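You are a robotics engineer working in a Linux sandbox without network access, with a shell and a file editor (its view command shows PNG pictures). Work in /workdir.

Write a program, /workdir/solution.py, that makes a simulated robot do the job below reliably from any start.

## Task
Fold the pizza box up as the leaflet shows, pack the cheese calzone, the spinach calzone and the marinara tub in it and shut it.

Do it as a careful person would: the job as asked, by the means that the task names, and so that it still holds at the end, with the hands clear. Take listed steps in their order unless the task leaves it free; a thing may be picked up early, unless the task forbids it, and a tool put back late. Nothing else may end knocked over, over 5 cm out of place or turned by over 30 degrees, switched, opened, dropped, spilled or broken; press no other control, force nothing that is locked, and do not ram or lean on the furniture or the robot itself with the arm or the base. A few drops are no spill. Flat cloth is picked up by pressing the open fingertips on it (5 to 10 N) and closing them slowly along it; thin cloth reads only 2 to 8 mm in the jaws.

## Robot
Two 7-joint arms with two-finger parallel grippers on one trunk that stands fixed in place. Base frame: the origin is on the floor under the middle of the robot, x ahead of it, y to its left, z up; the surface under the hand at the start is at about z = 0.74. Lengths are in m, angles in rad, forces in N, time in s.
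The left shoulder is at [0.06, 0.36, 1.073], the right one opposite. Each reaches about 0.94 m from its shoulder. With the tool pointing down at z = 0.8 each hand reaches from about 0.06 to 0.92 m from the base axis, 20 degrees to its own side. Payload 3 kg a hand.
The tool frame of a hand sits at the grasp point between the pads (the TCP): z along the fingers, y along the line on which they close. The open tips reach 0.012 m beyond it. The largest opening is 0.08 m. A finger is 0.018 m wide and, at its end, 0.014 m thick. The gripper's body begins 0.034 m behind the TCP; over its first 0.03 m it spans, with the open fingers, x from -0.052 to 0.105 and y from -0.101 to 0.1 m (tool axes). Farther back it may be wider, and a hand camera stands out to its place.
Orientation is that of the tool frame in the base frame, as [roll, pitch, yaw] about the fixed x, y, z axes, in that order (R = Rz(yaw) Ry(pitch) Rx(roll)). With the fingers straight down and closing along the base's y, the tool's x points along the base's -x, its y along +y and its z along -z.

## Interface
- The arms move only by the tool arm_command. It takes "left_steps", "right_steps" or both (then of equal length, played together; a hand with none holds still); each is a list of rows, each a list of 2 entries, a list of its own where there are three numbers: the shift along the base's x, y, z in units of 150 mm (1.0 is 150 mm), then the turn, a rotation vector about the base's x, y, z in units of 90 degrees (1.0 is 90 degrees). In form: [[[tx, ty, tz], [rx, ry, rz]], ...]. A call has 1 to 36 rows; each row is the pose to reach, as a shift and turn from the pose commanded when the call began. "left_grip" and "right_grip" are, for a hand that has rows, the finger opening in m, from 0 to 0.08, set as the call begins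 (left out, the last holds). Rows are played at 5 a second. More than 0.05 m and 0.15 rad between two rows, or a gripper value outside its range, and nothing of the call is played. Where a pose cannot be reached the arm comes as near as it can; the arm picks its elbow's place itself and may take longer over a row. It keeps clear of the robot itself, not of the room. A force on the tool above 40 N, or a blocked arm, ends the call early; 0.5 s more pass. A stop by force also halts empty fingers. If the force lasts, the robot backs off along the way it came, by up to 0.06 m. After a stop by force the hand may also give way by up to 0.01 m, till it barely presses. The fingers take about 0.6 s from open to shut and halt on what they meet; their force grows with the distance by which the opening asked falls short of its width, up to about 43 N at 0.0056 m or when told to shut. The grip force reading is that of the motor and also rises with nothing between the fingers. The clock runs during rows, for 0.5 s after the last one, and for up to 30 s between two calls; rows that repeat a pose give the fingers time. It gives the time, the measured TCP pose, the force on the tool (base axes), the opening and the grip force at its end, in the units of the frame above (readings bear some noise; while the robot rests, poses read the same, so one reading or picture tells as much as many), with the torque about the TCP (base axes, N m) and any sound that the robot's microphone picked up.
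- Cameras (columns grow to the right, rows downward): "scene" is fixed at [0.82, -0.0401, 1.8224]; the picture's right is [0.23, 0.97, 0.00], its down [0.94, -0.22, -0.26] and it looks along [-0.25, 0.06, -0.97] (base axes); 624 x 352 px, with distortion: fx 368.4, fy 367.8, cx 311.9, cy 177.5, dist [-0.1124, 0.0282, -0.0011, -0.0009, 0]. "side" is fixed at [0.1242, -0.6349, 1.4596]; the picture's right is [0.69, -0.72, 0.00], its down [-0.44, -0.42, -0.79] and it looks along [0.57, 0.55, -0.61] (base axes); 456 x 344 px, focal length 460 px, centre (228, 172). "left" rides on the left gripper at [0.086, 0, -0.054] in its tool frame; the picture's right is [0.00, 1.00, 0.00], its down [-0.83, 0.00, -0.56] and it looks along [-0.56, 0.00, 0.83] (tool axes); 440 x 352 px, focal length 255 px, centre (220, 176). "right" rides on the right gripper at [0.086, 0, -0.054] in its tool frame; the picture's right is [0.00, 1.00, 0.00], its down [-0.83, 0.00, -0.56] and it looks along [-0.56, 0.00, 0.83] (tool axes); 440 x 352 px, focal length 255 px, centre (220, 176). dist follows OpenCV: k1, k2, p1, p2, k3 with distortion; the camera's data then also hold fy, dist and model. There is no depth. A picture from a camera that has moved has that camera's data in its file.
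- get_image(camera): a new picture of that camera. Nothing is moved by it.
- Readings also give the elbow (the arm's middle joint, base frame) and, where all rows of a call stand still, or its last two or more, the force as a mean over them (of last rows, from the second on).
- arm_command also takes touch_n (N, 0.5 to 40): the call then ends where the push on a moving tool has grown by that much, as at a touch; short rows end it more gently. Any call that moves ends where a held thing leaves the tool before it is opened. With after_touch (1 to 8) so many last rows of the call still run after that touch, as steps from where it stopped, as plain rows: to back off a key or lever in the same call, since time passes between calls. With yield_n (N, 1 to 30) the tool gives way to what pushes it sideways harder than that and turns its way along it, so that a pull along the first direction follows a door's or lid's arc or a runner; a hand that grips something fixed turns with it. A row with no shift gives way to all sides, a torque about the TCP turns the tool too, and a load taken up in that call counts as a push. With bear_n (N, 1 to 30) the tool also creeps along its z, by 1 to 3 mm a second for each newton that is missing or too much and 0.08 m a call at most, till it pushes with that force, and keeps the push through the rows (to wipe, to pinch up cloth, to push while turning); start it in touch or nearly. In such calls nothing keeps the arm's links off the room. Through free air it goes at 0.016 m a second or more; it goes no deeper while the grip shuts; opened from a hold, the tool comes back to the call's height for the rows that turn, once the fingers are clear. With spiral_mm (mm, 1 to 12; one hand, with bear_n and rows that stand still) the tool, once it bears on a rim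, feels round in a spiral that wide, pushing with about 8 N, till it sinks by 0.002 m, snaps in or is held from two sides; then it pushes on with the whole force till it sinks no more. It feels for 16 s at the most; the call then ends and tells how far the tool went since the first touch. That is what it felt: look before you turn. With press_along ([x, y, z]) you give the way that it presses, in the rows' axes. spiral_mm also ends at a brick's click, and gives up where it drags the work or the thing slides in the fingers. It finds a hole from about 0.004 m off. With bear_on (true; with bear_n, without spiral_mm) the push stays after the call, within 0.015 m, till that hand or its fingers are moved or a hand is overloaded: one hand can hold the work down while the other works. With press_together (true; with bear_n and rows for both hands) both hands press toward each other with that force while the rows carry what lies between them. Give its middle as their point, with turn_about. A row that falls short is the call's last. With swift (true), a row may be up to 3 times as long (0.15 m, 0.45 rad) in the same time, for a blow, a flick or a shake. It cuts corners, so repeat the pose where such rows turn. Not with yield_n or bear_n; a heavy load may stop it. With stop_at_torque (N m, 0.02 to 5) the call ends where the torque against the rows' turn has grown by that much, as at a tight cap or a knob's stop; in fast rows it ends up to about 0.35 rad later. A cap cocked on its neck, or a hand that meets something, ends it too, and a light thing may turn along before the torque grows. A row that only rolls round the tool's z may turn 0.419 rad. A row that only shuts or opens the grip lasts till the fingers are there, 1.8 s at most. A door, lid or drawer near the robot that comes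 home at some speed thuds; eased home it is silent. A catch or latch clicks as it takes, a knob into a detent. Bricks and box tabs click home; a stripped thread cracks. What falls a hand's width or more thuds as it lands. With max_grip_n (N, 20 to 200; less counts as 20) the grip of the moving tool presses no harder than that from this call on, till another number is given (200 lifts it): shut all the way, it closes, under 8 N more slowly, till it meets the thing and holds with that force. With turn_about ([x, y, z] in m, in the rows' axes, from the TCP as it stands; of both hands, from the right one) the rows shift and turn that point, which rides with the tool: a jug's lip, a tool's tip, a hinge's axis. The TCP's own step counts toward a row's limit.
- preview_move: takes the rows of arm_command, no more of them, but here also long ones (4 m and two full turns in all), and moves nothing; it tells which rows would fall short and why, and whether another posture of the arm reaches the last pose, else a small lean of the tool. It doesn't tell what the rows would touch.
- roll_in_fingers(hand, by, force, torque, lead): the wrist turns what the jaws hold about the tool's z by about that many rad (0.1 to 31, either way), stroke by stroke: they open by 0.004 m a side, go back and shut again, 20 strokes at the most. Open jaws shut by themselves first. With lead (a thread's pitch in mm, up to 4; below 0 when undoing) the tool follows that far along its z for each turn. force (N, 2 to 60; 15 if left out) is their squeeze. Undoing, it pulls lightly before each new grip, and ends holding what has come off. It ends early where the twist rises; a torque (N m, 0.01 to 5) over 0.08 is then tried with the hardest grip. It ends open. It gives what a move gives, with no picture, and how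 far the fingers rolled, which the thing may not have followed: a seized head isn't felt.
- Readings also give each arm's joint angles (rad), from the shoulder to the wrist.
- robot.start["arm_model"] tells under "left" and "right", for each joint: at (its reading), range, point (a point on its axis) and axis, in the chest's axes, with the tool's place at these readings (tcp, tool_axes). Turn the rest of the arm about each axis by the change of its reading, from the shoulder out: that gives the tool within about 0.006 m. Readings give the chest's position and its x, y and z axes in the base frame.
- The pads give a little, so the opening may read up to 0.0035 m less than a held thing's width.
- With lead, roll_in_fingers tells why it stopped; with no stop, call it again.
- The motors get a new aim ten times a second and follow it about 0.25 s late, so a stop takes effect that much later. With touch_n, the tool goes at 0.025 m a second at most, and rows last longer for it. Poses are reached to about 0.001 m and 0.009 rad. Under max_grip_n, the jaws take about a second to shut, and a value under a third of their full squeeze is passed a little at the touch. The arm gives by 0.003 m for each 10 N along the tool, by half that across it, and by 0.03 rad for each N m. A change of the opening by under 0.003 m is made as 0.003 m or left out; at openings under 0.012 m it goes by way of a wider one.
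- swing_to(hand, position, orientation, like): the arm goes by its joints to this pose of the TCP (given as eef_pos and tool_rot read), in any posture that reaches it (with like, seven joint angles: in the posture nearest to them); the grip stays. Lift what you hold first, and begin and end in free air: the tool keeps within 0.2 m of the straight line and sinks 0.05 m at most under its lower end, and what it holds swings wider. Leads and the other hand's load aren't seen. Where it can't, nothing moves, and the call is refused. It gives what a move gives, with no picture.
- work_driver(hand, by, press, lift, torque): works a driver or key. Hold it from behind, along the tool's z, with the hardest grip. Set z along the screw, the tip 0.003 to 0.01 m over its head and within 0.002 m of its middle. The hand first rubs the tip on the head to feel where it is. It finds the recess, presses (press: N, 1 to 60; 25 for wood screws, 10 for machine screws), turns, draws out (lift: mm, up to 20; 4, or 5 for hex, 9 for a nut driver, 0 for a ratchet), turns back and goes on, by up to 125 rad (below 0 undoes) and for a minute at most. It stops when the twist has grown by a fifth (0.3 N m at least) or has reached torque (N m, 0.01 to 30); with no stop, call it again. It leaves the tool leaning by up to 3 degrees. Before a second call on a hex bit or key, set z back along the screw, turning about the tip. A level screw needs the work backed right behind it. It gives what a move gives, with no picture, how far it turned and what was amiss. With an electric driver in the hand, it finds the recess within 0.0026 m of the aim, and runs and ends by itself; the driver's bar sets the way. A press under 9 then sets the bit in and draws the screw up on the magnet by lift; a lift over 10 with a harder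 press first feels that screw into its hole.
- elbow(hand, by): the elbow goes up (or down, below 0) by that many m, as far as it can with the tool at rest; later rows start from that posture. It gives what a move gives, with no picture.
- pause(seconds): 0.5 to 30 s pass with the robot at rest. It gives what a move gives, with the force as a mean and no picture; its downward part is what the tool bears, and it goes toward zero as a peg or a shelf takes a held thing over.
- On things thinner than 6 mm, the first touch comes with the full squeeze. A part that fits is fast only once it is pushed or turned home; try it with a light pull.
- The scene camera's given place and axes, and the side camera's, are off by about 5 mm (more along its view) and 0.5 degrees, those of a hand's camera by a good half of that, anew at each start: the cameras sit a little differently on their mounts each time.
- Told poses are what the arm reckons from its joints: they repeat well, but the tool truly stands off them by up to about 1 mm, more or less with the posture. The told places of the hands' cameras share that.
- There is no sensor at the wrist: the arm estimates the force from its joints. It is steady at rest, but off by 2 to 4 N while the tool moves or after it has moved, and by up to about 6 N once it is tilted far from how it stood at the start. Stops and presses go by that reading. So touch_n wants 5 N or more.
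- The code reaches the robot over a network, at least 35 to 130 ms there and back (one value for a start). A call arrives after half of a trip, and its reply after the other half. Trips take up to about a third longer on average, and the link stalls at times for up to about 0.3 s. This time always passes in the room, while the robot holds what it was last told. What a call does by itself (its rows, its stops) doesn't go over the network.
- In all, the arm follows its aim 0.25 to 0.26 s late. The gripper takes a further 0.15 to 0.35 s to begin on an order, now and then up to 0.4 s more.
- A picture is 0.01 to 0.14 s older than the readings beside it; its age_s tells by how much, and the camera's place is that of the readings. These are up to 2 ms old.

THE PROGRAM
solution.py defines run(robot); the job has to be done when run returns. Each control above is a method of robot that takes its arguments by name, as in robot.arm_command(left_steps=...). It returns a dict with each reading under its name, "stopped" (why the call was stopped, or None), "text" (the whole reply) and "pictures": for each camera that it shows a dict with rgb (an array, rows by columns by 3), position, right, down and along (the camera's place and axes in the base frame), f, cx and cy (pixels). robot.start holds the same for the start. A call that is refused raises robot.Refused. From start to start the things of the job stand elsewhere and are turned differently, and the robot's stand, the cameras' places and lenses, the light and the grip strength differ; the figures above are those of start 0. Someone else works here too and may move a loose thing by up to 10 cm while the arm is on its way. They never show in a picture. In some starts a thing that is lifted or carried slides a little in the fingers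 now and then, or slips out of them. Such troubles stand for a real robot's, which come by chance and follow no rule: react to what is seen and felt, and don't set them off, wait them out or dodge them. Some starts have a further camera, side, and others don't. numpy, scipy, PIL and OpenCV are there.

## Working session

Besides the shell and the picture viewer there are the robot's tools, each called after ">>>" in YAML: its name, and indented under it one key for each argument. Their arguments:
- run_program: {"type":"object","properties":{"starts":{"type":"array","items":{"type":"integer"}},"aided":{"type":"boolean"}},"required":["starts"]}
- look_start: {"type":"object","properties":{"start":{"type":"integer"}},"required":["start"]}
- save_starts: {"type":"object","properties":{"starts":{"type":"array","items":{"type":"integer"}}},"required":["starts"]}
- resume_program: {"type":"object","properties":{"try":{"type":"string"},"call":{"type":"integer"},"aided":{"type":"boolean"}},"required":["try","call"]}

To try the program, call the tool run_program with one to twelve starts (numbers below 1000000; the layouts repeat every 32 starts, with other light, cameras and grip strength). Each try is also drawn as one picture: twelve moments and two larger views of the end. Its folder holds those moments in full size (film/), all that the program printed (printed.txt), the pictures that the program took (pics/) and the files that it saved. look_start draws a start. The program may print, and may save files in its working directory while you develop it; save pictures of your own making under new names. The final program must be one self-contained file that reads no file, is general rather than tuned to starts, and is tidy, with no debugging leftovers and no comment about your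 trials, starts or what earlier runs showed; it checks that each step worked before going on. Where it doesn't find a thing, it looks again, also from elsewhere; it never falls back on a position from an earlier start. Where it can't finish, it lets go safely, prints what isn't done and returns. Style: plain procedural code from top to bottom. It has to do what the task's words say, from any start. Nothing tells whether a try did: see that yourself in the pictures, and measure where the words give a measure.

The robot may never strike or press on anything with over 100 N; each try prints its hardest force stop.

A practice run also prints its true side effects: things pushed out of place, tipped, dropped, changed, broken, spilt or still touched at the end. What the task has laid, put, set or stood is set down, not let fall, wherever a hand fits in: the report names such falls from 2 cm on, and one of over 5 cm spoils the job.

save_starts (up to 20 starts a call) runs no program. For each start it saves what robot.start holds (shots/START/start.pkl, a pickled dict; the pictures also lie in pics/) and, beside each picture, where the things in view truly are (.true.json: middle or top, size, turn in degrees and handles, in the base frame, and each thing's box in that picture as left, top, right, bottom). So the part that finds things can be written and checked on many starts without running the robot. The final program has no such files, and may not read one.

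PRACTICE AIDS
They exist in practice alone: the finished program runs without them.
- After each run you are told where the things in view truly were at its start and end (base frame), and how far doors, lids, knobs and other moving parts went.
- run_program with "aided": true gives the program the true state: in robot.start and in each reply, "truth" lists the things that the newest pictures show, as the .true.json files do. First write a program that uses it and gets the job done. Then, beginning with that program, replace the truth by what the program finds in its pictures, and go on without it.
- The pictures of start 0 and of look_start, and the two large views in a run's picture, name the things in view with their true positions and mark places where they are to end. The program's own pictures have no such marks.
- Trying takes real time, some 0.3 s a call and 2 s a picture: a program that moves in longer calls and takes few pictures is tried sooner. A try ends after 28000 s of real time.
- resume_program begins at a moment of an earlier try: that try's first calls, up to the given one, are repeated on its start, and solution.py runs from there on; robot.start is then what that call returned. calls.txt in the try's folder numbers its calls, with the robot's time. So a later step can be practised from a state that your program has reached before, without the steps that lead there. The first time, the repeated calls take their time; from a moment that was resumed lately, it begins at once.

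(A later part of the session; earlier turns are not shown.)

```bash
cd /workdir && cat src/f_fold.py
```

```text
# ---------------------------------------------------------------- shifting the box

def fork_spot():
    """The Y at which the flat right side is taken: toward the end of it that lies nearer to the robot."""
    return 40 if state['box'][2] > -8 else -60


def edge_place():
    """Where the flat blank, turned as it lies, has its right side over the table's edge so that a finger gets under it."""
    hinge = box_point((-91.5, fork_spot(), 0))
    return state['box'][0] + state['edge'] - 0.018 - hinge[0], -0.15, state['box'][2]


def fold_place():
    """Where the tray is folded: square to the table's edge, with a corner of the front wall over it."""
    return state['edge'] + 0.05, -0.15, 0


def lid_place():
    """Where the lid is raised: its flap hangs over the table's edge."""
    return state['edge'] + 0.07, -0.09, -20


def packing_place():
    """Where the box is packed and shut: its lid lies toward the robot, between the two hands."""
    return max(state['edge'] + 0.10, 0.60), 0, -90


def is_tray():
    return state['folds']['inner wall'] > 70


def box_path(goal):
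    """Places of the box from where it is to the goal."""
    change = np.subtract(goal, state['box'])
    change[2] = wrap(change[2])
    longest = max(np.linalg.norm(change[:2]) / 0.02, abs(change[2]) / 5, 1)
    return [tuple(state['box'] + part * change) for part in np.r_[0, sweep(0, 1, 1 / longest)]]


def lies_at(goal, slack):
    """Whether the box is at the goal; slack (mm) is allowed toward the robot and, threefold, sideways."""
    x, y, yaw = np.subtract(goal, state['box'])
    return abs(x) * 1000 < slack and abs(y) * 1000 < 3 * slack and abs(wrap(yaw)) < slack / 2


def shift_box(hand, goal, **options):
    """Move the hand so that the box, which it holds, comes to the goal; from here on the box counts as being there."""
    (place, axes), back = aim(hand), yawed(-state['box'][2])
    point, poses = back @ (place - box_point((0, 0, 0))) * 1000, []
    for state['box'] in box_path(goal):
        poses.append(on_box(point, back @ axes))
    move(hand, *poses, **options)


def touch_card(x, y, axes):
    """Set the open fingertips of the right hand on card that lies flat on the table."""
    park('left')
    travel('right', on_box((x, y, 200), axes))
    move('right', on_box((x, y, 90), axes), on_box((x, y, 30), axes), width=70)
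    if not move('right', on_box((x, y, 6), axes), touch_n=6) or aim('right')[0][2] > TABLE_Z + 0.022:
        raise Setback('the flat card was not felt')


def drag_blank():
    """Drag the flat blank to the table's edge under the right fingertips, which slip on it in part."""
    for _ in range(12):
        if lies_at(edge_place(), 11):
            return
        touch_card(0, -45, DOWN)
        move('right', *[aim('right')] * 4, bear_n=12)
        shift_box('right', box_path(edge_place())[:8][-1], step=0.008, bear_n=12, may_stop=True)
        lift_off('right', 60)
        locate_box('right')
    raise Setback("the blank does not come to the table's edge")


def slide_blank(slack):
    """Hold the blank by its raised right side and slide it till it lies at the place for folding."""
    for _ in range(4):
        if lies_at(fold_place(), slack):
            return
        park('right')
        take_side('left', 0)
        shift_box('left', fold_place(), step=0.015, twist=0.06)
        let_go('left', 40)
        locate_box('left')
    raise Setback('the blank does not come to its place')


def press_tabs(x):
    """Press the rolled front wall down with the palm of the left hand, which straddles it."""
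    grip('left', 16)
    move('left', on_box((x, 93.2, 25), DOWN), step=0.004)
    move('left', *[aim('left')] * 8, bear_n=30, may_stop=True)
    lift_off('left', 24)


def slide_tray(goal, slack):
    """Hold the tray by its front wall, beside the tub's place, and slide it till it lies at the goal."""
    x = -50
    for _ in range(3):
        if lies_at(goal, slack):
            return
        park('right')
        travel('left', on_box((x, 93.2, 200), DOWN))
        move('left', on_box((x, 93.2, 80), DOWN), width=50)
        approach('left', on_box((x, 93.2, 34), DOWN))
        pinch('left', 'front wall', 9)
        move('left', on_box((x, 93.2, 35), DOWN))
        shift_box('left', goal, step=0.015, twist=0.08)
        still_pinched('left', 'front wall', 9)
        press_tabs(x)
        let_go('left')
        locate_box('left')
    raise Setback('the tray does not come to its place')


# ---------------------------------------------------------------- folding the tray

def approach(hand, pose):
    """Go the last bit to a pose, and give up at a touch."""
    if move(hand, pose, touch_n=10):
        if np.linalg.norm(aim(hand)[0] - pose[0]) > 0.004:
            raise Setback('the fingers met something on their way')
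        move(hand, pose)


def let_go(hand, width=35, back=70):
    grip(hand, width)
    move(hand, backed(aim(hand), back))


def side_pose(side, angle, y, reach=37, off=0, lift=0):
    """Fingers astride a side wall or its ear at that angle, reach mm from the hinge and off mm from its plane."""
    c, s = cos_sin(angle)
    outward, normal = vec(side * c, 0, s), vec(-side * s, 0, c)
    return on_box(vec(side * 91.5, y, 1.5 + lift) + reach * outward + off * normal, tool_axes(-outward, normal))


def side_arc(side, start, end, y, lift=0):
    return [side_pose(side, angle, y, lift=lift) for angle in sweep(start, end, 7)]


def fork_side(hand, y, angle, tilted=lambda pose: pose):
    """Get the slanted open fingers round the edge of a flat side wall, and close them so that it rises to their angle."""
    side = SIDE_OF[hand]
    c, s = cos_sin(angle)
    short = 52 * (1 - c)
    travel(hand, tilted(side_pose(side, 65, y, 200)))
    move(hand, tilted(side_pose(side, 55, y, 125)), tilted(side_pose(side, angle, y, 75)), width=104 * s + 18)
    approach(hand, tilted(side_pose(side, angle, y, 35 - short)))
    move(hand, tilted(side_pose(side, angle, y, 37 - short, off=4)))
    grip(hand, 20, rows=2)
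    move(hand, tilted(side_pose(side, angle, y, 36)))
    pinch(hand, 'side wall')


def take_side(hand, y):
    """Pinch the side wall, which already stands up, and return its angle."""
    side = SIDE_OF[hand]
    angle = state['folds'][NAME_OF[side] + ' side']
    travel(hand, side_pose(side, 75, y, 190))
    move(hand, side_pose(side, angle, y, 100), side_pose(side, angle, y, 68), width=40)
    approach(hand, side_pose(side, angle, y))
    pinch(hand, 'side wall')
    return angle


def crease_side(hand, y, start):
    """Fold the pinched side wall past the upright, let its crease set, and ease it back."""
    side = SIDE_OF[hand]
    move(hand, *side_arc(side, start, 106, y, lift=3))
    still_pinched(hand, 'side wall')
    wait(SET_TIME)
    move(hand, *side_arc(side, 106, 57, y, lift=2))
    grip(hand, 15)
    move(hand, side_pose(side, 57, y))
    let_go(hand, 40)


def crease_side_again(hand):
    park(OTHER[hand])
    crease_side(hand, 0, take_side(hand, 0))


def fold_right_side():
    if state['folds']['right side'] > 30:
        return crease_side_again('left')
    drag_blank()
    park('right')
    fork_side('left', fork_spot(), 25)
    crease_side('left', fork_spot(), 25)


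def fold_left_side():
    """Tip the blank over the table's edge by its right side, so that the left side comes off the table."""
    def tilted(pose, angle=20):
        return turned_about(pose, edge, vec(0, -1, 0), angle)

    slide_blank(5)
    if state['folds']['left side'] > 30:
        return crease_side_again('right')
    park('right')
    edge = vec((state['edge'] - state['box'][0]) * 1000, 0, 0)
    move('left', *side_arc(-1, take_side('left', 40), 75, 40))
    move('left', *[tilted(aim('left'), angle) for angle in sweep(0, 20, 5)])
    still_pinched('left', 'side wall')
    fork_side('right', -50, 28, tilted)
    let_go('left', 40)
    move('left', (aim('left')[0] + (0, 0.15, 0.1), aim('left')[1]))
    park('left')
    move('right', side_pose(1, 60, -50, lift=3), step=0.015)
    crease_side('right', -50, 60)


def fold_ear(hand, end):
    """Pinch an ear, raise its side wall by it and fold it inward."""
    side = SIDE_OF[hand]
    wall, ear = state['folds'][NAME_OF[side] + ' side'] + 12, state['folds'][ear_name(side, end)]

    def ear_pose(wall, ear, reach=39):
        c, s = cos_sin(wall)
        return turned_about(side_pose(side, wall, 122 * end, reach, lift=0.5), (side * 91.5, end * 93.2, 2),
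                            vec(side * c, 0, s), ear * side * end)

    travel(hand, ear_pose(80, ear, 190))
    move(hand, ear_pose(wall, ear, 100), ear_pose(wall, ear, 68), width=52)
    approach(hand, ear_pose(wall, ear))
    pinch(hand, 'ear')
    move(hand, *[ear_pose(angle, ear) for angle in sweep(wall, 84, 7)],
         *[ear_pose(84, angle) for angle in sweep(ear, 108, 7)])
    still_pinched(hand, 'ear')
    wait(SET_TIME)
    move(hand, *[ear_pose(*angles) for angles in sweep((84, 108), (67, 55), 7)])
    let_go(hand, 36, 60)


def fold_ears(hand):
    """Fold in both ears of one side wall, while the other hand keeps the box from turning."""
    slide_blank(20)
    if hand == 'right':
        park('right')
        take_side('left', 0)
    else:
        touch_card(20, -290, leaning(25, -1))
        move('right', raised(aim('right'), -6))
    for end in (-1, 1):
        if state['folds'][ear_name(SIDE_OF[hand], end)] < 45:
            fold_ear(hand, end)
    park(hand)
    let_go(OTHER[hand], 40 if hand == 'right' else 70)


def raise_front_wall():
    """Pin the floor with the right hand; a left fingertip lifts the front wall from below, where it overhangs."""
    def tip_at(reach, angle, pitch=50, ahead=0):
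        c, s = cos_sin(pitch)
        axes = tool_axes((0, -c, -s), vec(-1, 0, 0))
        c, s = cos_sin(angle)
        return on_box(vec(x, 96.6 + reach * c + ahead, 1.5 + reach * s) - axes @ (9, 0, 12), axes)

    slide_blank(8)
    x = max((state['edge'] - box_point((0, 190, 0))[0]) * 1000 - 27, -90)
    touch_card(0, -45, leaning(15, -1))
    move('right', raised(aim('right'), -9))
    travel('left', tip_at(240, 52))
    move('left', tip_at(170, 45), tip_at(140, 10), tip_at(101, -6.5, ahead=25), width=0)
    approach('left', tip_at(101, -6.5))
    # the hand flattens as the wall rises, so that the wall's end stays clear of the palm
    rising = [tip_at(92, 20), tip_at(80, 45, 45), tip_at(70, 60, 32), tip_at(58, 76, 26), tip_at(46, 90, 30)]
    move('left', *rising, tip_at(42, 103, 34), step=0.012, twist=0.07)
    wait(SET_TIME)
    move('left', *rising[:0:-1], tip_at(180, 50), step=0.015)
    move('right', raised(aim('right'), 100))
    park('right')


def stand_sides_upright():
    """Bring both side walls upright and return the pose in which the right hand keeps them so, by their back ears."""
    def on_ears(angle, down):
        c, s = cos_sin(angle)
        return on_box((22 + 60.7 * c, -108, 60.7 * s - 31.5 - down), leaning(15, -1))

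    park('left')
    travel('right', on_box((0, -160, 200), leaning(15, -1)))
    move('left', *side_arc(-1, take_side('left', 45), 90, 45))
    move('right', on_ears(88.6, -60), on_ears(88.6, -10), width=0)
    move('right', on_ears(88.6, 0), *[on_ears(angle, 3) for angle in (90, 100, 110, 118, 124)], on_ears(124, 5), step=0.005)
    grip('left', 25)
    move('left', side_pose(-1, 88, 45, 130))
    move('right', on_ears(124, 9))
    return on_ears(124, 9)


def roll_front_wall():
    """Roll the front wall over the ears with the left fingers astride it, till its tabs click into the floor."""
    def astride(y, z, lean, width=40, finger=-1):
        c, s = cos_sin(lean)
        axes = tool_axes((0, -s, -c), vec(0, c, -s))
        return on_box(vec(0, y, z) - axes @ (0, finger * width / 2, 12), axes)

    def close(lean, width, z=17, to=0):
        pose = astride(98.1 + 22 * max(0, -cos_sin(lean)[1]), z, lean, width, finger=1)
        play({'left': [pose] * 3, 'right': [holding]}, twist=0.03, may_stop=True, left_grip=to / 1000)

    def rock(*leans):
        for lean in leans:
            close(lean, max(opening('left') - 3, 9.5 - 0.3 * min(lean, 0)))

    if state['folds']['wall top'] > 25:
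        way = (140, 150, 42), (112, 71, 42), (69, 71, 42)
    else:
        way = [(y, z, 25) for y, z in ((200, 150), (190, 72), (140, 84), (110, 88), (88, 84), (72, 75))]
    slide_blank(30)
    holding = stand_sides_upright()
    move('left', on_box((-60, 130, 170), leaning(0, 1)), astride(*way[0]), astride(*way[1]), width=40)
    move('left', *[astride(*place) for place in way[2:]], astride(63, 63, 25), step=0.01)
    state['folds'].update({'wall top': 42, 'inner wall': 51})       # how they spring back if they are let go too soon
    state['clicks'] = 0
    move('left', *[astride(99 - 40 * cos_sin(lean)[0], z, lean) for lean, z in ((17, 48), (8, 35), (0, 22))],
         step=0.005, twist=0.05)
    close(-5, 33, z=21, to=33)
    close(-10, 26, z=18, to=26)
    close(-10, 24)
    for _ in range(10):         # rocking the shut fingers walks the tabs over the floor, and then down into their slots
        rock(0)
        rock(*((12,) if opening('left') > 9.8 else (0, -6, -12)))
        if state['clicks'] >= 2:
            break
    else:
        raise Setback('the tabs have not clicked home')
    move('right', raised(holding, 4))
    press_tabs(0)
    move('right', on_box((-10, -130, 90), leaning(15, -1)), on_box((-10, -200, 180), leaning(15, -1)))
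    park('right')
    let_go('left')


# ---------------------------------------------------------------- folding the lid

def lid_frame(back, lid):
    """The middle of the lid's hinge, the way along the lid and the normal of its inner face, for these angles."""
    c, s = cos_sin(back)
    hinge = vec(0, -96.6 - 52.9 * c, 1.5 + 52.9 * s)
    c, s = cos_sin(back + lid)
    return hinge, vec(0, -c, s), vec(0, s, c)


def flap_frame(back, lid, flap):
    """As lid_frame, for the flap at the lid's end."""
    hinge, along, _ = lid_frame(back, lid)
    return (hinge + 183.1 * along, *lid_frame(back, lid + flap)[1:])


def flap_pose(back, lid, flap, reach=33):
    hinge, along, normal = flap_frame(back, lid, flap)
    return on_box(hinge + reach * along, tool_axes(-along, normal))


def raise_lid():
    """The left hand keeps the back ears in while the right one lifts the lid by its flap; then crease wall and flap."""
    def between_ears(y, z):
        return on_box((0, y, z), leaning(0, 1))

    def at_front(y, z):
        c, s = cos_sin(15)
        return on_box((-30, y, z), tool_axes((s, 0, -c), vec(0, 1, 0)))

    slide_tray(lid_place(), 5)
    back, lid, flap = (state['folds'][name] for name in ('back wall', 'lid', 'lid flap'))
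    travel('left', between_ears(60, 200))
    travel('right', on_box((0, -400, 220), turn((1, 0, 0), 50) @ DOWN))
    move('right', flap_pose(back + 15, lid, flap, 120), flap_pose(back, lid, flap, 70), width=45)
    approach('right', flap_pose(back, lid, flap))
    pinch('right', 'lid flap')
    move('right', *[flap_pose(*angles) for angles in sweep((back, lid, flap), (0, 0, 0), 5)])

    move('left', between_ears(0, 140), between_ears(-142, 110), between_ears(-142, 30), width=80)
    move('left', between_ears(-110, 28), between_ears(-86, 28), step=0.01)
    move('left', between_ears(-86, 10), touch_n=6)
    move('left', raised(aim('left'), -5))
    move('right', *[flap_pose(angle, 0, 0) for angle in sweep(0, 45, 5)])
    grip('left', 0)
    move('left', between_ears(-86, 55), between_ears(-86, 135))

    move('left', at_front(110, 135), at_front(110, 85), width=60)
    approach('left', at_front(110, 37))
    pinch('left', 'front wall', 9)
    move('left', at_front(93.2, 37), step=0.01)
    move('right', *[flap_pose(angle, 10, 0) for angle in sweep(35, 90, 5)])
    still_pinched('right', 'lid flap')
    wait(SET_TIME)
    move('right', *[flap_pose(*angles, 0) for angles in sweep((90, 10), (40, 0), 8)])

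    move('right', *[flap_pose(40, 0, angle) for angle in sweep(0, 112, 8)])
    still_pinched('right', 'lid flap')
    wait(SET_TIME)
    move('right', *[flap_pose(40, 0, angle) for angle in sweep(112, 60, 8)])
    let_go('right', 40)
    park('right')
    let_go('left')


def fold_wings():
    """Both hands pinch the lid's wings; each in turn folds its wing in while the other steadies the lid."""
    def wing_pose(hand, angle, reach=28):
        hinge, along, normal = lid_frame(state['folds']['back wall'], state['folds']['lid'])
        side = SIDE_OF[hand]
        c, s = cos_sin(angle)
        outward, facing = vec(side * c, 0, 0) + s * normal, c * normal - vec(side * s, 0, 0)
        root = hinge + (87 * side, 0, 0) + (90 if hand == 'left' else 145) * along
        return on_box(root + reach * outward, tool_axes(-outward, side * facing))

    slide_tray(packing_place(), 8)
    angles = [state['folds'][NAME_OF[SIDE_OF[hand]] + ' lid wing'] for hand in HANDS]
    for hand in HANDS:
        travel(hand, wing_pose(hand, 45, 158))
    play({hand: [wing_pose(hand, angle / 2 + 20, 128), wing_pose(hand, angle, 65)] for hand, angle in zip(HANDS, angles)},
         left_grip=0.05, right_grip=0.05)
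    for hand, angle in zip(HANDS, angles):
        approach(hand, wing_pose(hand, angle))
    play({hand: [aim(hand)] * 4 for hand in HANDS}, left_grip=0, right_grip=0, may_stop=True)
    for goal, seconds in (((115, 20), SET_TIME), ((55, 55), 0), ((50, 112), SET_TIME), ((55, 55), 0)):
        for hand in HANDS:
            still_pinched(hand, 'lid wing')
        play({hand: [wing_pose(hand, step[k]) for step in sweep(angles, goal, 7)] for k, hand in enumerate(HANDS)})
        wait(seconds)
        angles = goal
    play({hand: [aim(hand)] * 3 for hand in HANDS}, left_grip=0.04, right_grip=0.04, may_stop=True)
    play({hand: [wing_pose(hand, 55, 118), wing_pose(hand, 45, 180)] for hand in HANDS})


# ---------------------------------------------------------------- shutting the box

def tuck_wings():
    """With shut fingers behind the lid, squeeze the wings in between the palms and swing them into the tray."""
    def carrier(hand, back, lid, reach, x=101, behind=22):
        hinge, along, normal = lid_frame(back, lid)
        side = SIDE_OF[hand]
        axes = turn((-1, 0, 0), back + lid - 110) @ yawed(12 * side) @ tool_axes((-side, 0, 0), vec(0, side, 0))
        return backed(on_box(hinge + reach * along - behind * normal + (side * x, 0, 0), axes), -34)

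    def swing(places, **options):
        play({hand: [carrier(hand, *place) for place in places] for hand in HANDS}, **options)

    slide_tray(packing_place(), 15)
    start = state['folds']['back wall'], state['folds']['lid'], 145
    for hand in HANDS:
        travel(hand, raised(carrier(hand, *start, 190, 28), 120))
    swing([(*start, 190, 28), (*start, 145, 28)], left_grip=0, right_grip=0)
    swing([(*start, 126, 28), (*start, 122, 16), start], step=0.008)
    upright = 86, max(start[1], 10), 139         # the hands slip a little toward the hinge, which keeps the tray down
    swing(sweep(start, upright, 5), step=0.015)
    swing([*sweep(upright, (90, upright[1] + 10, 135), 5), *sweep((90, upright[1] + 10, 135), (90, 60, 135), 5)], step=0.01)
    wait(SET_TIME)
    swing([(90, 60, 135, 125), (90, 52, 135, 190)], step=0.02)


def tuck_flap():
    """With the right fingers behind the box, one left finger leads the lid down while the other bends the flap in."""
    def astride(gape, reach, above=0):
        hinge, along, normal = lid_frame(90, 90 - gape)
        c, s = cos_sin(27)
        axes = tool_axes(c * normal - s * along, c * along + s * normal)
        return on_box(hinge + reach * along - (1.5 + above) * normal + (-45, 0, 0) - axes @ (0, -27.5, 12), axes)

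    def backstop(y, z):
        return on_box((-4, y, z), leaning(22, -1))

    gape = 180 - state['folds']['back wall'] - state['folds']['lid']
    park('left')
    travel('right', backstop(-160, 200))
    move('right', backstop(-135, 130), backstop(-125, 57), width=80)
    move('right', backstop(-108, 57), step=0.005)
    hover = astride(gape, 160, 55)
    travel('left', (hover[0] + (0, 0.08, 0.02), hover[1]))
    move('left', hover, astride(gape, 160, 15), width=55)
    move('left', *[astride(angle, 160) for angle in np.r_[gape, sweep(gape, 20, 5)]], step=0.008)
    move('left', astride(20, 127), step=0.004)
    move('left', *[astride(angle, 127) for angle in sweep(20, 10.5, 1.5)])
    move('left', astride(10.5, 141, 4), step=0.004)
    move('left', astride(10.5, 143, 45), astride(10.5, 104, 45))
    move('left', *[astride(angle, 104, 31) for angle in sweep(13, 1, 2)])
    move('left', astride(-4, 104, 31), touch_n=6)
    wait(SET_TIME)
    move('left', raised(aim('left'), 80), (hover[0] + (0, 0.15, 0), hover[1]))
    park('left')
    move('right', backstop(-125, 57), step=0.005)
    move('right', backstop(-150, 170))
```

>>> run_program:
  starts: [56,2,3,5,8,9]
  aided: true

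```text
start 56: the program ran to its end; ended at 1557 s after 662 calls; force stops 2, the hardest at 40 N; side effects: none; picture: runs/067_start56/film.png
truly, at the start (base frame, m): pizza box middle [0.658, -0.294, 0.741], turned -172.0 degrees; cheese calzone middle [0.652, 0.1, 0.753], turned -6.0 degrees; pizza box inside top [0.658, -0.296, 0.743], turned -172.0 degrees; spinach calzone middle [0.74, 0.006, 0.753], turned -174.0 degrees; marinara tub middle [0.874, 0.048, 0.754], turned 100.0 degrees; pizza box right side middle [0.541, -0.311, 0.741], turned to 0.0 degrees (shut 90.0, open 0.0); pizza box right front ear middle [0.524, -0.189, 0.741], turned to -0.0 degrees (shut 90.0, open 0.0); pizza box right back ear middle [0.558, -0.432, 0.741], turned to 0.0 degrees (shut 90.0, open 0.0); pizza box front wall middle [0.641, -0.172, 0.741], turned to -0.0 degrees (shut 90.0, open 0.0); pizza box back wall middle [0.675, -0.416, 0.741], turned to -0.0 degrees (shut 90.0, open 0.0); pizza box wall top middle [0.637, -0.143, 0.741], turned to -0.0 degrees (shut 90.0, open 0.0); pizza box left side middle [0.775, -0.278, 0.741], turned to 0.0 degrees (shut 90.0, open 0.0); pizza box inner wall middle [0.633, -0.114, 0.741], turned to -0.0 degrees (shut 90.0, open 0.0); pizza box left front ear middle [0.758, -0.157, 0.741], turned to -0.0 degrees (shut 90.0, open 0.0); pizza box left back ear middle [0.792, -0.399, 0.741], turned to 0.0 degrees (shut 90.0, open 0.0); pizza box right lid wing middle [0.585, -0.552, 0.741], turned to 0.0 degrees (shut 90.0, open 0.0)
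truly, at the end (base frame, m): pizza box middle [0.609, -0.004, 0.741], turned 92.0 degrees; cheese calzone middle [0.586, -0.041, 0.756], turned 2.0 degrees; pizza box inside top [0.608, -0.004, 0.743], turned 92.0 degrees; spinach calzone middle [0.584, 0.03, 0.756], turned -179.0 degrees; marinara tub middle [0.662, -0.003, 0.757], turned 102.0 degrees
truly, parts that move: pizza box right side turns from 90 (shut) to 0 (open) degrees: 0 at the start, 0 to 103 on the way, 89.5 at the end; pizza box right front ear turns from 90 (shut) to 0 (open) degrees: -0 at the start, -0 to 107.9 on the way, 89.6 at the end; pizza box right back ear turns from 90 (shut) to 0 (open) degrees: 0 at the start, 0 to 121.3 on the way, 89.6 at the end; pizza box front wall turns from 90 (shut) to 0 (open) degrees: -0 at the start, -0 to 100.2 on the way, 89.5 at the end; pizza box back wall turns from 90 (shut) to 0 (open) degrees: -0 at the start, -0.7 to 90.5 on the way, 89.9 at the end; pizza box wall top turns from 90 (shut) to 0 (open) degrees: -0 at the start, -0.3 to 98.2 on the way, 90.1 at the end; pizza box left side turns from 90 (shut) to 0 (open) degrees: 0 at the start, 0 to 103.1 on the way, 89.5 at the end; pizza box inner wall turns from 90 (shut) to 0 (open) degrees: -0 at the start, -0 to 110.6 on the way, 89.1 at the end
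The box is folded, packed and shut.

start 2: the program ran to its end; ended at 1512 s after 636 calls; force stops 0; side effects: none; picture: runs/067_start2/film.png
truly, at the start (base frame, m): pizza box middle [0.649, -0.196, 0.741], turned 173.0 degrees; cheese calzone middle [0.524, 0.058, 0.753], turned -27.0 degrees; pizza box inside top [0.649, -0.198, 0.743], turned 173.0 degrees; spinach calzone middle [0.643, 0.094, 0.753], turned 88.0 degrees; marinara tub middle [0.809, 0.089, 0.754], turned -167.0 degrees; pizza box back wall middle [0.634, -0.318, 0.741], turned to -0.0 degrees (shut 90.0, open 0.0); pizza box right back ear middle [0.517, -0.303, 0.741], turned to 0.0 degrees (shut 90.0, open 0.0); pizza box lid middle [0.619, -0.436, 0.741], turned to 0.0 degrees (shut 90.0, open 0.0); pizza box left back ear middle [0.751, -0.332, 0.741], turned to 0.0 degrees (shut 90.0, open 0.0); pizza box right lid wing middle [0.512, -0.426, 0.741], turned to 0.0 degrees (shut 90.0, open 0.0); pizza box inner wall middle [0.672, -0.015, 0.741], turned to -0.0 degrees (shut 90.0, open 0.0); pizza box right side middle [0.532, -0.181, 0.741], turned to 0.0 degrees (shut 90.0, open 0.0); pizza box left lid wing middle [0.726, -0.452, 0.741], turned to 0.0 degrees (shut 90.0, open 0.0); pizza box wall top middle [0.669, -0.044, 0.741], turned to -0.0 degrees (shut 90.0, open 0.0); pizza box left side middle [0.767, -0.211, 0.741], turned to 0.0 degrees (shut 90.0, open 0.0); pizza box front wall middle [0.665, -0.074, 0.741], turned to -0.0 degrees (shut 90.0, open 0.0)
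truly, at the end (base frame, m): pizza box middle [0.612, 0.002, 0.741], turned 89.0 degrees; cheese calzone middle [0.585, -0.035, 0.756], turned -1.0 degrees; pizza box inside top [0.61, 0.002, 0.743], turned 89.0 degrees; spinach calzone middle [0.588, 0.036, 0.756], turned 179.0 degrees; marinara tub middle [0.662, -0.002, 0.757], turned -170.0 degrees
truly, parts that move: pizza box back wall turns from 90 (shut) to 0 (open) degrees: -0 at the start, -1.3 to 90.5 on the way, 89.7 at the end; pizza box right back ear turns from 90 (shut) to 0 (open) degrees: 0 at the start, -0.3 to 133.9 on the way, 89.6 at the end; pizza box lid turns from 90 (shut) to 0 (open) degrees: 0 at the start, -1.4 to 92.3 on the way, 92.3 at the end; pizza box left back ear turns from 90 (shut) to 0 (open) degrees: 0 at the start, 0 to 120 on the way, 89.6 at the end; pizza box right lid wing turns from 90 (shut) to 0 (open) degrees: 0 at the start, 0 to 115.2 on the way, 88 at the end; pizza box inner wall turns from 90 (shut) to 0 (open) degrees: -0 at the start, -0 to 110.5 on the way, 89.2 at the end; pizza box right side turns from 90 (shut) to 0 (open) degrees: 0 at the start, 0 to 103.8 on the way, 89.5 at the end; pizza box left lid wing turns from 90 (shut) to 0 (open) degrees: 0 at the start, -0.1 to 111.3 on the way, 88 at the end
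The box is folded, packed and shut.

start 3: the program ran to its end; ended at 1429 s after 587 calls; force stops 0; side effects: none; picture: runs/067_start3/film.png
truly, at the start (base frame, m): pizza box middle [0.666, -0.201, 0.741], turned 169.0 degrees; cheese calzone middle [0.591, 0.106, 0.753], turned -165.0 degrees; pizza box inside top [0.666, -0.203, 0.743], turned 169.0 degrees; spinach calzone middle [0.765, 0.126, 0.753], turned 69.0 degrees; marinara tub middle [0.656, 0.223, 0.754], turned -86.0 degrees; pizza box back wall middle [0.642, -0.322, 0.741], turned to -0.0 degrees (shut 90.0, open 0.0); pizza box right side middle [0.55, -0.178, 0.741], turned to 0.0 degrees (shut 90.0, open 0.0); pizza box left side middle [0.782, -0.225, 0.741], turned to 0.0 degrees (shut 90.0, open 0.0); pizza box right back ear middle [0.526, -0.298, 0.741], turned to 0.0 degrees (shut 90.0, open 0.0); pizza box front wall middle [0.691, -0.081, 0.741], turned to -0.0 degrees (shut 90.0, open 0.0); pizza box left back ear middle [0.758, -0.345, 0.741], turned to 0.0 degrees (shut 90.0, open 0.0); pizza box wall top middle [0.696, -0.051, 0.741], turned to -0.0 degrees (shut 90.0, open 0.0); pizza box right front ear middle [0.575, -0.058, 0.741], turned to -0.0 degrees (shut 90.0, open 0.0); pizza box left front ear middle [0.806, -0.105, 0.741], turned to -0.0 degrees (shut 90.0, open 0.0); pizza box inner wall middle [0.702, -0.022, 0.741], turned to -0.0 degrees (shut 90.0, open 0.0); pizza box lid middle [0.619, -0.438, 0.741], turned to 0.0 degrees (shut 90.0, open 0.0)
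truly, at the end (base frame, m): pizza box middle [0.613, -0.001, 0.741], turned 89.0 degrees; cheese calzone middle [0.588, 0.034, 0.756], turned 178.0 degrees; pizza box inside top [0.611, -0.001, 0.743], turned 89.0 degrees; spinach calzone middle [0.585, -0.037, 0.756], turned -1.0 degrees; marinara tub middle [0.663, -0.003, 0.757], turned -87.0 degrees
truly, parts that move: pizza box back wall turns from 90 (shut) to 0 (open) degrees: -0 at the start, -0.6 to 90.5 on the way, 89.3 at the end; pizza box right side turns from 90 (shut) to 0 (open) degrees: 0 at the start, 0 to 103.4 on the way, 89.5 at the end; pizza box left side turns from 90 (shut) to 0 (open) degrees: 0 at the start, 0 to 102.8 on the way, 89.5 at the end; pizza box right back ear turns from 90 (shut) to 0 (open) degrees: 0 at the start, 0 to 125.4 on the way, 89.6 at the end; pizza box front wall turns from 90 (shut) to 0 (open) degrees: -0 at the start, -0 to 98.8 on the way, 89.5 at the end; pizza box left back ear turns from 90 (shut) to 0 (open) degrees: 0 at the start, 0 to 127.1 on the way, 89.6 at the end; pizza box wall top turns from 90 (shut) to 0 (open) degrees: -0 at the start, -0 to 97.8 on the way, 90 at the end; pizza box right front ear turns from 90 (shut) to 0 (open) degrees: -0 at the start, -0.7 to 107.2 on the way, 89.6 at the end
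The box is folded, packed and shut.

start 5: the program ran to its end; ended at 1490 s after 597 calls; force stops 0; side effects: none; picture: runs/067_start5/film.png
truly, at the start (base frame, m): pizza box middle [0.7, -0.108, 0.741], turned -174.0 degrees; cheese calzone middle [0.584, 0.291, 0.753], turned 74.0 degrees; pizza box inside top [0.7, -0.109, 0.743], turned -174.0 degrees; spinach calzone middle [0.676, 0.149, 0.753], turned 14.0 degrees; marinara tub middle [0.856, 0.168, 0.754], turned -2.0 degrees; pizza box right back ear middle [0.596, -0.242, 0.741], turned to 0.0 degrees (shut 90.0, open 0.0); pizza box right side middle [0.583, -0.12, 0.741], turned to 0.0 degrees (shut 90.0, open 0.0); pizza box back wall middle [0.713, -0.23, 0.741], turned to -0.0 degrees (shut 90.0, open 0.0); pizza box right front ear middle [0.57, 0.001, 0.741], turned to -0.0 degrees (shut 90.0, open 0.0); pizza box right lid wing middle [0.619, -0.363, 0.741], turned to 0.0 degrees (shut 90.0, open 0.0); pizza box inner wall middle [0.68, 0.074, 0.741], turned to -0.0 degrees (shut 90.0, open 0.0); pizza box lid middle [0.726, -0.348, 0.741], turned to 0.0 degrees (shut 90.0, open 0.0); pizza box left back ear middle [0.831, -0.217, 0.741], turned to 0.0 degrees (shut 90.0, open 0.0); pizza box wall top middle [0.684, 0.045, 0.741], turned to -0.0 degrees (shut 90.0, open 0.0); pizza box front wall middle [0.687, 0.015, 0.741], turned to -0.0 degrees (shut 90.0, open 0.0); pizza box left side middle [0.818, -0.095, 0.741], turned to 0.0 degrees (shut 90.0, open 0.0)
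truly, at the end (base frame, m): pizza box middle [0.612, -0.007, 0.741], turned 91.0 degrees; cheese calzone middle [0.586, 0.026, 0.756], turned -179.0 degrees; pizza box inside top [0.611, -0.007, 0.743], turned 91.0 degrees; spinach calzone middle [0.589, -0.045, 0.756], turned 1.0 degrees; marinara tub middle [0.664, -0.009, 0.757], turned -6.0 degrees
truly, parts that move: pizza box right back ear turns from 90 (shut) to 0 (open) degrees: 0 at the start, 0 to 123.7 on the way, 89.6 at the end; pizza box right side turns from 90 (shut) to 0 (open) degrees: 0 at the start, 0 to 103.9 on the way, 89.5 at the end; pizza box back wall turns from 90 (shut) to 0 (open) degrees: -0 at the start, -0.7 to 90.4 on the way, 90 at the end; pizza box right front ear turns from 90 (shut) to 0 (open) degrees: -0 at the start, -0.1 to 108.1 on the way, 89.6 at the end; pizza box right lid wing turns from 90 (shut) to 0 (open) degrees: 0 at the start, 0 to 115.1 on the way, 88 at the end; pizza box inner wall turns from 90 (shut) to 0 (open) degrees: -0 at the start, -0 to 110.5 on the way, 89 at the end; pizza box lid turns from 90 (shut) to 0 (open) degrees: 0 at the start, -1.5 to 92.1 on the way, 92.1 at the end; pizza box left back ear turns from 90 (shut) to 0 (open) degrees: 0 at the start, 0 to 122.9 on the way, 89.6 at the end
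The box is folded, packed and shut.

start 8: the program ran to its end; ended at 1500 s after 620 calls; force stops 1, the hardest at 40 N; side effects: none; picture: runs/067_start8/film.png
truly, at the start (base frame, m): pizza box middle [0.633, -0.242, 0.741], turned -169.0 degrees; cheese calzone middle [0.549, 0.212, 0.753], turned 64.0 degrees; pizza box inside top [0.634, -0.244, 0.743], turned -169.0 degrees; spinach calzone middle [0.674, 0.045, 0.753], turned -6.0 degrees; marinara tub middle [0.687, 0.269, 0.754], turned 163.0 degrees; pizza box right side middle [0.517, -0.264, 0.741], turned to 0.0 degrees (shut 90.0, open 0.0); pizza box right front ear middle [0.495, -0.143, 0.741], turned to -0.0 degrees (shut 90.0, open 0.0); pizza box front wall middle [0.611, -0.121, 0.741], turned to -0.0 degrees (shut 90.0, open 0.0); pizza box wall top middle [0.605, -0.091, 0.741], turned to -0.0 degrees (shut 90.0, open 0.0); pizza box right back ear middle [0.54, -0.384, 0.741], turned to 0.0 degrees (shut 90.0, open 0.0); pizza box inner wall middle [0.6, -0.062, 0.741], turned to -0.0 degrees (shut 90.0, open 0.0); pizza box back wall middle [0.656, -0.363, 0.741], turned to -0.0 degrees (shut 90.0, open 0.0); pizza box left side middle [0.75, -0.22, 0.741], turned to 0.0 degrees (shut 90.0, open 0.0); pizza box left front ear middle [0.727, -0.1, 0.741], turned to -0.0 degrees (shut 90.0, open 0.0); pizza box left back ear middle [0.772, -0.341, 0.741], turned to 0.0 degrees (shut 90.0, open 0.0); pizza box right lid wing middle [0.572, -0.502, 0.741], turned to 0.0 degrees (shut 90.0, open 0.0)
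truly, at the end (base frame, m): pizza box middle [0.612, -0.003, 0.741], turned 89.0 degrees; cheese calzone middle [0.588, 0.032, 0.756], turned 179.0 degrees; pizza box inside top [0.61, -0.003, 0.743], turned 89.0 degrees; spinach calzone middle [0.587, -0.039, 0.756], turned -1.0 degrees; marinara tub middle [0.663, -0.006, 0.757], turned 162.0 degrees
truly, parts that move: pizza box right side turns from 90 (shut) to 0 (open) degrees: 0 at the start, 0 to 103.6 on the way, 89.5 at the end; pizza box right front ear turns from 90 (shut) to 0 (open) degrees: -0 at the start, -0.6 to 110 on the way, 89.6 at the end; pizza box front wall turns from 90 (shut) to 0 (open) degrees: -0 at the start, -0 to 101.8 on the way, 89.5 at the end; pizza box wall top turns from 90 (shut) to 0 (open) degrees: -0 at the start, -0 to 97.7 on the way, 89.6 at the end; pizza box right back ear turns from 90 (shut) to 0 (open) degrees: 0 at the start, 0 to 133.5 on the way, 89.7 at the end; pizza box inner wall turns from 90 (shut) to 0 (open) degrees: -0 at the start, -0 to 111.4 on the way, 89.6 at the end; pizza box back wall turns from 90 (shut) to 0 (open) degrees: -0 at the start, -0.6 to 90.4 on the way, 90.1 at the end; pizza box left side turns from 90 (shut) to 0 (open) degrees: 0 at the start, 0 to 102.9 on the way, 89.5 at the end
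Setback: the calzone is no longer where it was
The box is folded, packed and shut.

start 9: the program ran to its end; ended at 1465 s after 614 calls; force stops 0; side effects: none; picture: runs/067_start9/film.png
truly, at the start (base frame, m): pizza box middle [0.645, -0.173, 0.741], turned -176.0 degrees; cheese calzone middle [0.533, 0.114, 0.753], turned 139.0 degrees; pizza box inside top [0.645, -0.175, 0.743], turned -176.0 degrees; spinach calzone middle [0.761, 0.215, 0.753], turned 119.0 degrees; marinara tub middle [0.705, 0.102, 0.754], turned -172.0 degrees; pizza box right back ear middle [0.536, -0.304, 0.741], turned to 0.0 degrees (shut 90.0, open 0.0); pizza box right side middle [0.527, -0.182, 0.741], turned to 0.0 degrees (shut 90.0, open 0.0); pizza box back wall middle [0.654, -0.296, 0.741], turned to -0.0 degrees (shut 90.0, open 0.0); pizza box right lid wing middle [0.556, -0.426, 0.741], turned to 0.0 degrees (shut 90.0, open 0.0); pizza box lid middle [0.663, -0.414, 0.741], turned to 0.0 degrees (shut 90.0, open 0.0); pizza box right front ear middle [0.518, -0.06, 0.741], turned to -0.0 degrees (shut 90.0, open 0.0); pizza box front wall middle [0.635, -0.05, 0.741], turned to -0.0 degrees (shut 90.0, open 0.0); pizza box left back ear middle [0.772, -0.286, 0.741], turned to 0.0 degrees (shut 90.0, open 0.0); pizza box left side middle [0.762, -0.164, 0.741], turned to 0.0 degrees (shut 90.0, open 0.0); pizza box inner wall middle [0.631, 0.009, 0.741], turned to -0.0 degrees (shut 90.0, open 0.0); pizza box wall top middle [0.633, -0.02, 0.741], turned to -0.0 degrees (shut 90.0, open 0.0)
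truly, at the end (base frame, m): pizza box middle [0.61, -0.006, 0.741], turned 89.0 degrees; cheese calzone middle [0.584, -0.044, 0.756], turned -1.0 degrees; pizza box inside top [0.608, -0.006, 0.743], turned 89.0 degrees; spinach calzone middle [0.585, 0.029, 0.756], turned 178.0 degrees; marinara tub middle [0.662, -0.009, 0.757], turned -173.0 degrees
truly, parts that move: pizza box right back ear turns from 90 (shut) to 0 (open) degrees: 0 at the start, -0.7 to 120.7 on the way, 89.6 at the end; pizza box right side turns from 90 (shut) to 0 (open) degrees: 0 at the start, 0 to 104 on the way, 89.5 at the end; pizza box back wall turns from 90 (shut) to 0 (open) degrees: -0 at the start, -0.5 to 90.4 on the way, 89.9 at the end; pizza box right lid wing turns from 90 (shut) to 0 (open) degrees: 0 at the start, 0 to 114.8 on the way, 88 at the end; pizza box lid turns from 90 (shut) to 0 (open) degrees: 0 at the start, -0.4 to 92.2 on the way, 92.2 at the end; pizza box right front ear turns from 90 (shut) to 0 (open) degrees: -0 at the start, -0 to 107.9 on the way, 89.6 at the end; pizza box front wall turns from 90 (shut) to 0 (open) degrees: -0 at the start, -0 to 99.9 on the way, 89.5 at the end; pizza box left back ear turns from 90 (shut) to 0 (open) degrees: 0 at the start, -0.1 to 127.4 on the way, 89.6 at the end
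Setback: the calzone has slipped out
The box is folded, packed and shut.
```

```bash
cd /workdir; cp main.py good_067.py; for r in runs/067*; do echo == $r; grep -n -i "PRINT\|force on\|40 N\|stopped\|REFUSED\|out of reach" $r/log.txt | grep -v "touch" | cut -c1-260; done; python3 t9.py 2>/dev/null | grep 067 | head -40
```

```text
== runs/067_start2
34:[54] squeeze:903<carry:956  L(-40.1 287.3 17.0) F(0.6 2.0 1.2) op44.0/1.9 stopped in row 6 (left hand): the held thing left the tool; the commanded pose is now the measured one
63:[89] bring:940<carry:961  L(105.0 499.1 23.9) F(-0.1 2.5 1.4) op52.8/4.0 stopped in row 1 (left hand): the force on the tool changed by as much as was asked; the commanded pose now lies on the row's line
273:[341] close:1318<roll_front_wall:1336  L(0.1 82.2 34.1) F(0.4 0.3 3.8) op34.1/3.0 R(-9.5 -109.4 19.3) F(0.5 0.9 0.3) op0.0/15.1 stopped in row 5 (left hand): the held thing left the tool; the commanded pose is now the measured one
274:[342] close:1318<roll_front_wall:1337  L(1.2 85.0 33.7) F(0.2 2.1 1.8) op24.6/2.2 R(-8.8 -110.0 20.1) F(1.0 -1.2 3.8) op0.0/15.2 stopped in row 3 (left hand): the held thing left the tool; the commanded pose is now the measured one
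342:[416] raise_lid:1394<fold_and_look:1549  L(-0.1 -86.4 20.5) F(-0.9 -0.9 1.0) op79.9/0.2 stopped in row 1 (left hand): the force on the tool changed by as much as was asked; the commanded pose now lies on the row's line
413:[508] squeeze:903<carry:956  L(-288.1 52.7 16.0) F(-0.6 -0.2 3.3) op42.7/16.6 stopped in row 5 (left hand): the held thing left the tool; the commanded pose is now the measured one
507:[618] tuck_flap:1498<shut_lid:1580  L(-45.6 39.0 81.3) F(0.8 -2.1 5.8) op54.3/0.1 stopped in row 1 (left hand): the force on the tool changed by as much as was asked; the commanded pose now lies on the row's line
524:PRINT The box is folded, packed and shut.
== runs/067_start3
51:[71] bring:940<carry:961  L(-187.1 472.5 16.7) F(1.2 0.2 -1.1) op45.6/6.3 stopped in row 1 (left hand): the force on the tool changed by as much as was asked; the commanded pose now lies on the row's line
302:[370] raise_lid:1394<fold_and_look:1549  L(0.9 -86.1 20.1) F(1.4 -1.5 -0.7) op79.6/0.0 stopped in row 1 (left hand): the force on the tool changed by as much as was asked; the commanded pose now lies on the row's line
465:[569] tuck_flap:1498<shut_lid:1580  L(-45.7 38.4 81.2) F(1.7 1.4 1.5) op54.8/0.1 stopped in row 1 (left hand): the force on the tool changed by as much as was asked; the commanded pose now lies on the row's line
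482:PRINT The box is folded, packed and shut.
== runs/067_start5
254:[316] close:1318<roll_front_wall:1336  L(1.8 83.9 35.8) F(-0.3 -0.0 1.3) op31.8/4.6 R(-9.4 -110.4 18.2) F(0.3 -0.4 3.8) op0.0/24.0 stopped in row 4 (left hand): the held thing left the tool; the commanded pose is now the measured one
255:[317] close:1318<roll_front_wall:1337  L(2.9 86.1 35.2) F(0.1 -0.5 0.1) op25.2/10.7 R(-9.5 -110.8 18.5) F(0.3 -0.8 3.4) op0.0/24.1 stopped in row 4 (left hand): the held thing left the tool; the commanded pose is now the measured one
303:[371] raise_lid:1394<fold_and_look:1549  L(-0.3 -86.3 19.4) F(-1.0 -1.4 1.2) op79.6/0.0 stopped in row 1 (left hand): the force on the tool changed by as much as was asked; the commanded pose now lies on the row's line
472:[579] tuck_flap:1498<shut_lid:1580  L(-43.7 38.1 81.0) F(1.0 -1.9 1.1) op54.8/0.0 stopped in row 1 (left hand): the force on the tool changed by as much as was asked; the commanded pose now lies on the row's line
489:PRINT The box is folded, packed and shut.
== runs/067_start56
84:[109] shift_box:1066<drag_blank:1085  R(43.9 -107.0 15.8) F(-1.3 2.3 0.7) op69.9/0.1 stopped in row 13 (right hand): the force on the tool passed its limit at 40 N (the readings are from after the stop); the command
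106:[137] shift_box:1066<drag_blank:1085  R(40.6 -119.3 16.0) F(0.3 -0.9 0.3) op69.9/0.1 stopped in row 7 (right hand): the force on the tool passed its limit at 40 N (the readings are from after the stop); the commande
307:[382] close:1318<roll_front_wall:1336  L(0.7 86.0 35.0) F(-1.1 0.3 2.0) op33.6/2.5 R(-10.0 -110.2 18.8) F(-0.0 2.2 1.3) op0.0/18.2 stopped in row 5 (left hand): the held thing left the tool; the commanded pose is now the measured one
358:[439] raise_lid:1394<fold_and_look:1549  L(0.2 -86.1 19.7) F(-0.9 -2.3 2.8) op79.8/0.1 stopped in row 1 (left hand): the force on the tool changed by as much as was asked; the commanded pose now lies on the row's line
525:[644] tuck_flap:1498<shut_lid:1580  L(-43.7 38.9 81.0) F(0.3 -0.6 2.5) op54.8/0.0 stopped in row 1 (left hand): the force on the tool changed by as much as was asked; the commanded pose now lies on the row's line
542:PRINT The box is folded, packed and shut.
== runs/067_start8
40:PRINT Setback: the calzone is no longer where it was
78:[103] shift_box:1066<drag_blank:1085  R(11.7 -58.4 15.3) F(-0.5 -0.0 2.1) op70.0/0.1 stopped in row 22 (right hand): the force on the tool passed its limit at 40 N (the readings are from after the stop); the command
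328:[403] raise_lid:1394<fold_and_look:1549  L(-0.1 -86.5 20.0) F(0.7 -0.4 4.1) op79.8/0.0 stopped in row 1 (left hand): the force on the tool changed by as much as was asked; the commanded pose now lies on the row's line
405:[502] bring:940<carry:961  L(-36.1 -25.6 25.3) F(-0.9 -1.8 2.0) op45.6/2.8 stopped in row 2 (left hand): the force on the tool changed by as much as was asked; the commanded pose now lies on the row's line
491:[602] tuck_flap:1498<shut_lid:1580  L(-45.7 38.5 81.1) F(-2.6 -1.9 4.0) op54.8/0.0 stopped in row 1 (left hand): the force on the tool changed by as much as was asked; the commanded pose now lies on the row's line
508:PRINT The box is folded, packed and shut.
== runs/067_start9
45:[64] squeeze:903<carry:956  L(80.0 268.5 24.3) F(-1.1 1.7 -0.6) op52.1/33.1 stopped in row 3 (left hand): the held thing left the tool; the commanded pose is now the measured one
255:[317] close:1318<roll_front_wall:1337  L(1.5 86.6 33.2) F(-0.2 1.3 0.5) op25.8/6.8 R(-9.7 -110.6 19.3) F(0.7 0.4 4.4) op0.0/26.5 stopped in row 4 (left hand): the held thing left the tool; the commanded pose is now the measured one
301:[369] raise_lid:1394<fold_and_look:1549  L(-0.0 -85.8 20.5) F(-0.2 0.2 0.3) op79.8/0.0 stopped in row 1 (left hand): the force on the tool changed by as much as was asked; the commanded pose now lies on the row's line
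399:[495] bring:940<carry:959  L(-288.0 -75.0 82.6) F(-1.2 -1.0 -1.4) op44.1/0.1 stopped in row 2 (left hand): the held thing left the tool; the commanded pose is now the measured one
400:PRINT Setback: the calzone has slipped out
424:[524] bring:940<carry:961  L(36.5 -25.5 23.6) F(-0.6 0.3 -0.3) op45.6/3.7 stopped in row 2 (left hand): the force on the tool changed by as much as was asked; the commanded pose now lies on the row's line
441:[545] squeeze:903<carry:956  L(-288.8 45.4 24.4) F(-1.2 -0.1 -0.5) op52.1/32.6 stopped in row 4 (left hand): the held thing left the tool; the commanded pose is now the measured one
487:[596] tuck_flap:1498<shut_lid:1580  L(-45.1 38.3 81.5) F(-2.5 -1.6 0.5) op54.7/0.1 stopped in row 1 (left hand): the force on the tool changed by as much as was asked; the commanded pose now lies on the row's line
504:PRINT The box is folded, packed and shut.
067_start2   ch along  -0.2 across   0.7 flip  1 tw    0 z 16.8 45.8/3.7 | 45.8/4.0
067_start2   ch along  -1.0 across  -0.3 flip  1 tw    1 z 16.8 45.8/4.1 | 45.8/4.7
067_start3   ch along   1.6 across  -0.8 flip -1 tw    2 z 16.9 45.6/6.3 | 45.6/5.9
067_start3   ch along   1.2 across  -1.0 flip -1 tw    1 z 15.8 45.6/8.1 | 45.6/7.5
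067_start5   ch along   0.5 across  -0.8 flip -1 tw   -1 z 16.7 45.6/5.8 | 45.6/6.0
067_start56  ch along  -1.5 across  -0.2 flip  1 tw    0 z 17.2 45.8/4.3 | 45.8/4.3
067_start56  ch along  -2.1 across  -0.9 flip  1 tw    1 z 16.8 45.8/4.8 | 45.8/4.6
067_start8   ch along  -1.4 across  -1.3 flip  1 tw   -0 z 16.7 45.6/4.5 | 45.6/4.2
067_start8   ch along   0.5 across  -1.3 flip -1 tw    0 z 16.8 45.6/3.9 | 45.6/3.6
067_start9   ch along  -0.1 across  -0.9 flip -1 tw    1 z 16.5 45.6/7.5 | 45.6/7.1
067_start9   ch along   0.1 across  -0.6 flip -1 tw   -0 z 16.8 45.6/5.7 | 45.6/5.8
067_start9   ch along   0.2 across  -0.2 flip -1 tw   -1 z 16.7 45.6/4.3 | 45.6/4.2
067_start2   sp along  -0.6 across  -1.9 flip  1 tw   -0 z 17.0 45.1/2.3 47.1/0.1 53.9/0.0 | 44.2/5.1
067_start2   sp along   1.3 across  -2.2 flip -1 tw   -2 z 15.9 42.7/16.6 | 42.7/16.3
067_start3   sp along   0.7 across  -0.8 flip  1 tw   -0 z 16.5 44.8/2.8 | 44.8/3.1
067_start3   sp along  -0.6 across  -1.0 flip  1 tw    1 z 16.0 44.8/3.3 | 44.8/3.0
067_start5   sp along  -1.4 across  -0.3 flip  1 tw    0 z 19.4 45.0/3.3 | 45.0/3.1
067_start5   sp along  -2.2 across  -1.1 flip  1 tw   -1 z 16.0 44.8/4.0 | 44.8/3.5
067_start56  sp along   1.8 across   0.7 flip -1 tw   -1 z 16.3 45.2/1.4 47.3/0.1 | 44.7/3.0
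067_start56  sp along   1.3 across   0.7 flip -1 tw    0 z 17.0 42.0/17.1 | 42.0/16.6
067_start8   sp along  -0.0 across  -0.3 flip  1 tw    0 z 16.1 44.8/3.2 | 44.8/3.2
067_start8   sp along  -0.2 across  -1.5 flip  1 tw   -4 z 16.7 45.2/2.4 | 45.2/2.2
067_start9   sp along  -0.4 across  -0.1 flip -1 tw    0 z 16.1 44.8/2.8 | 44.8/2.6
```

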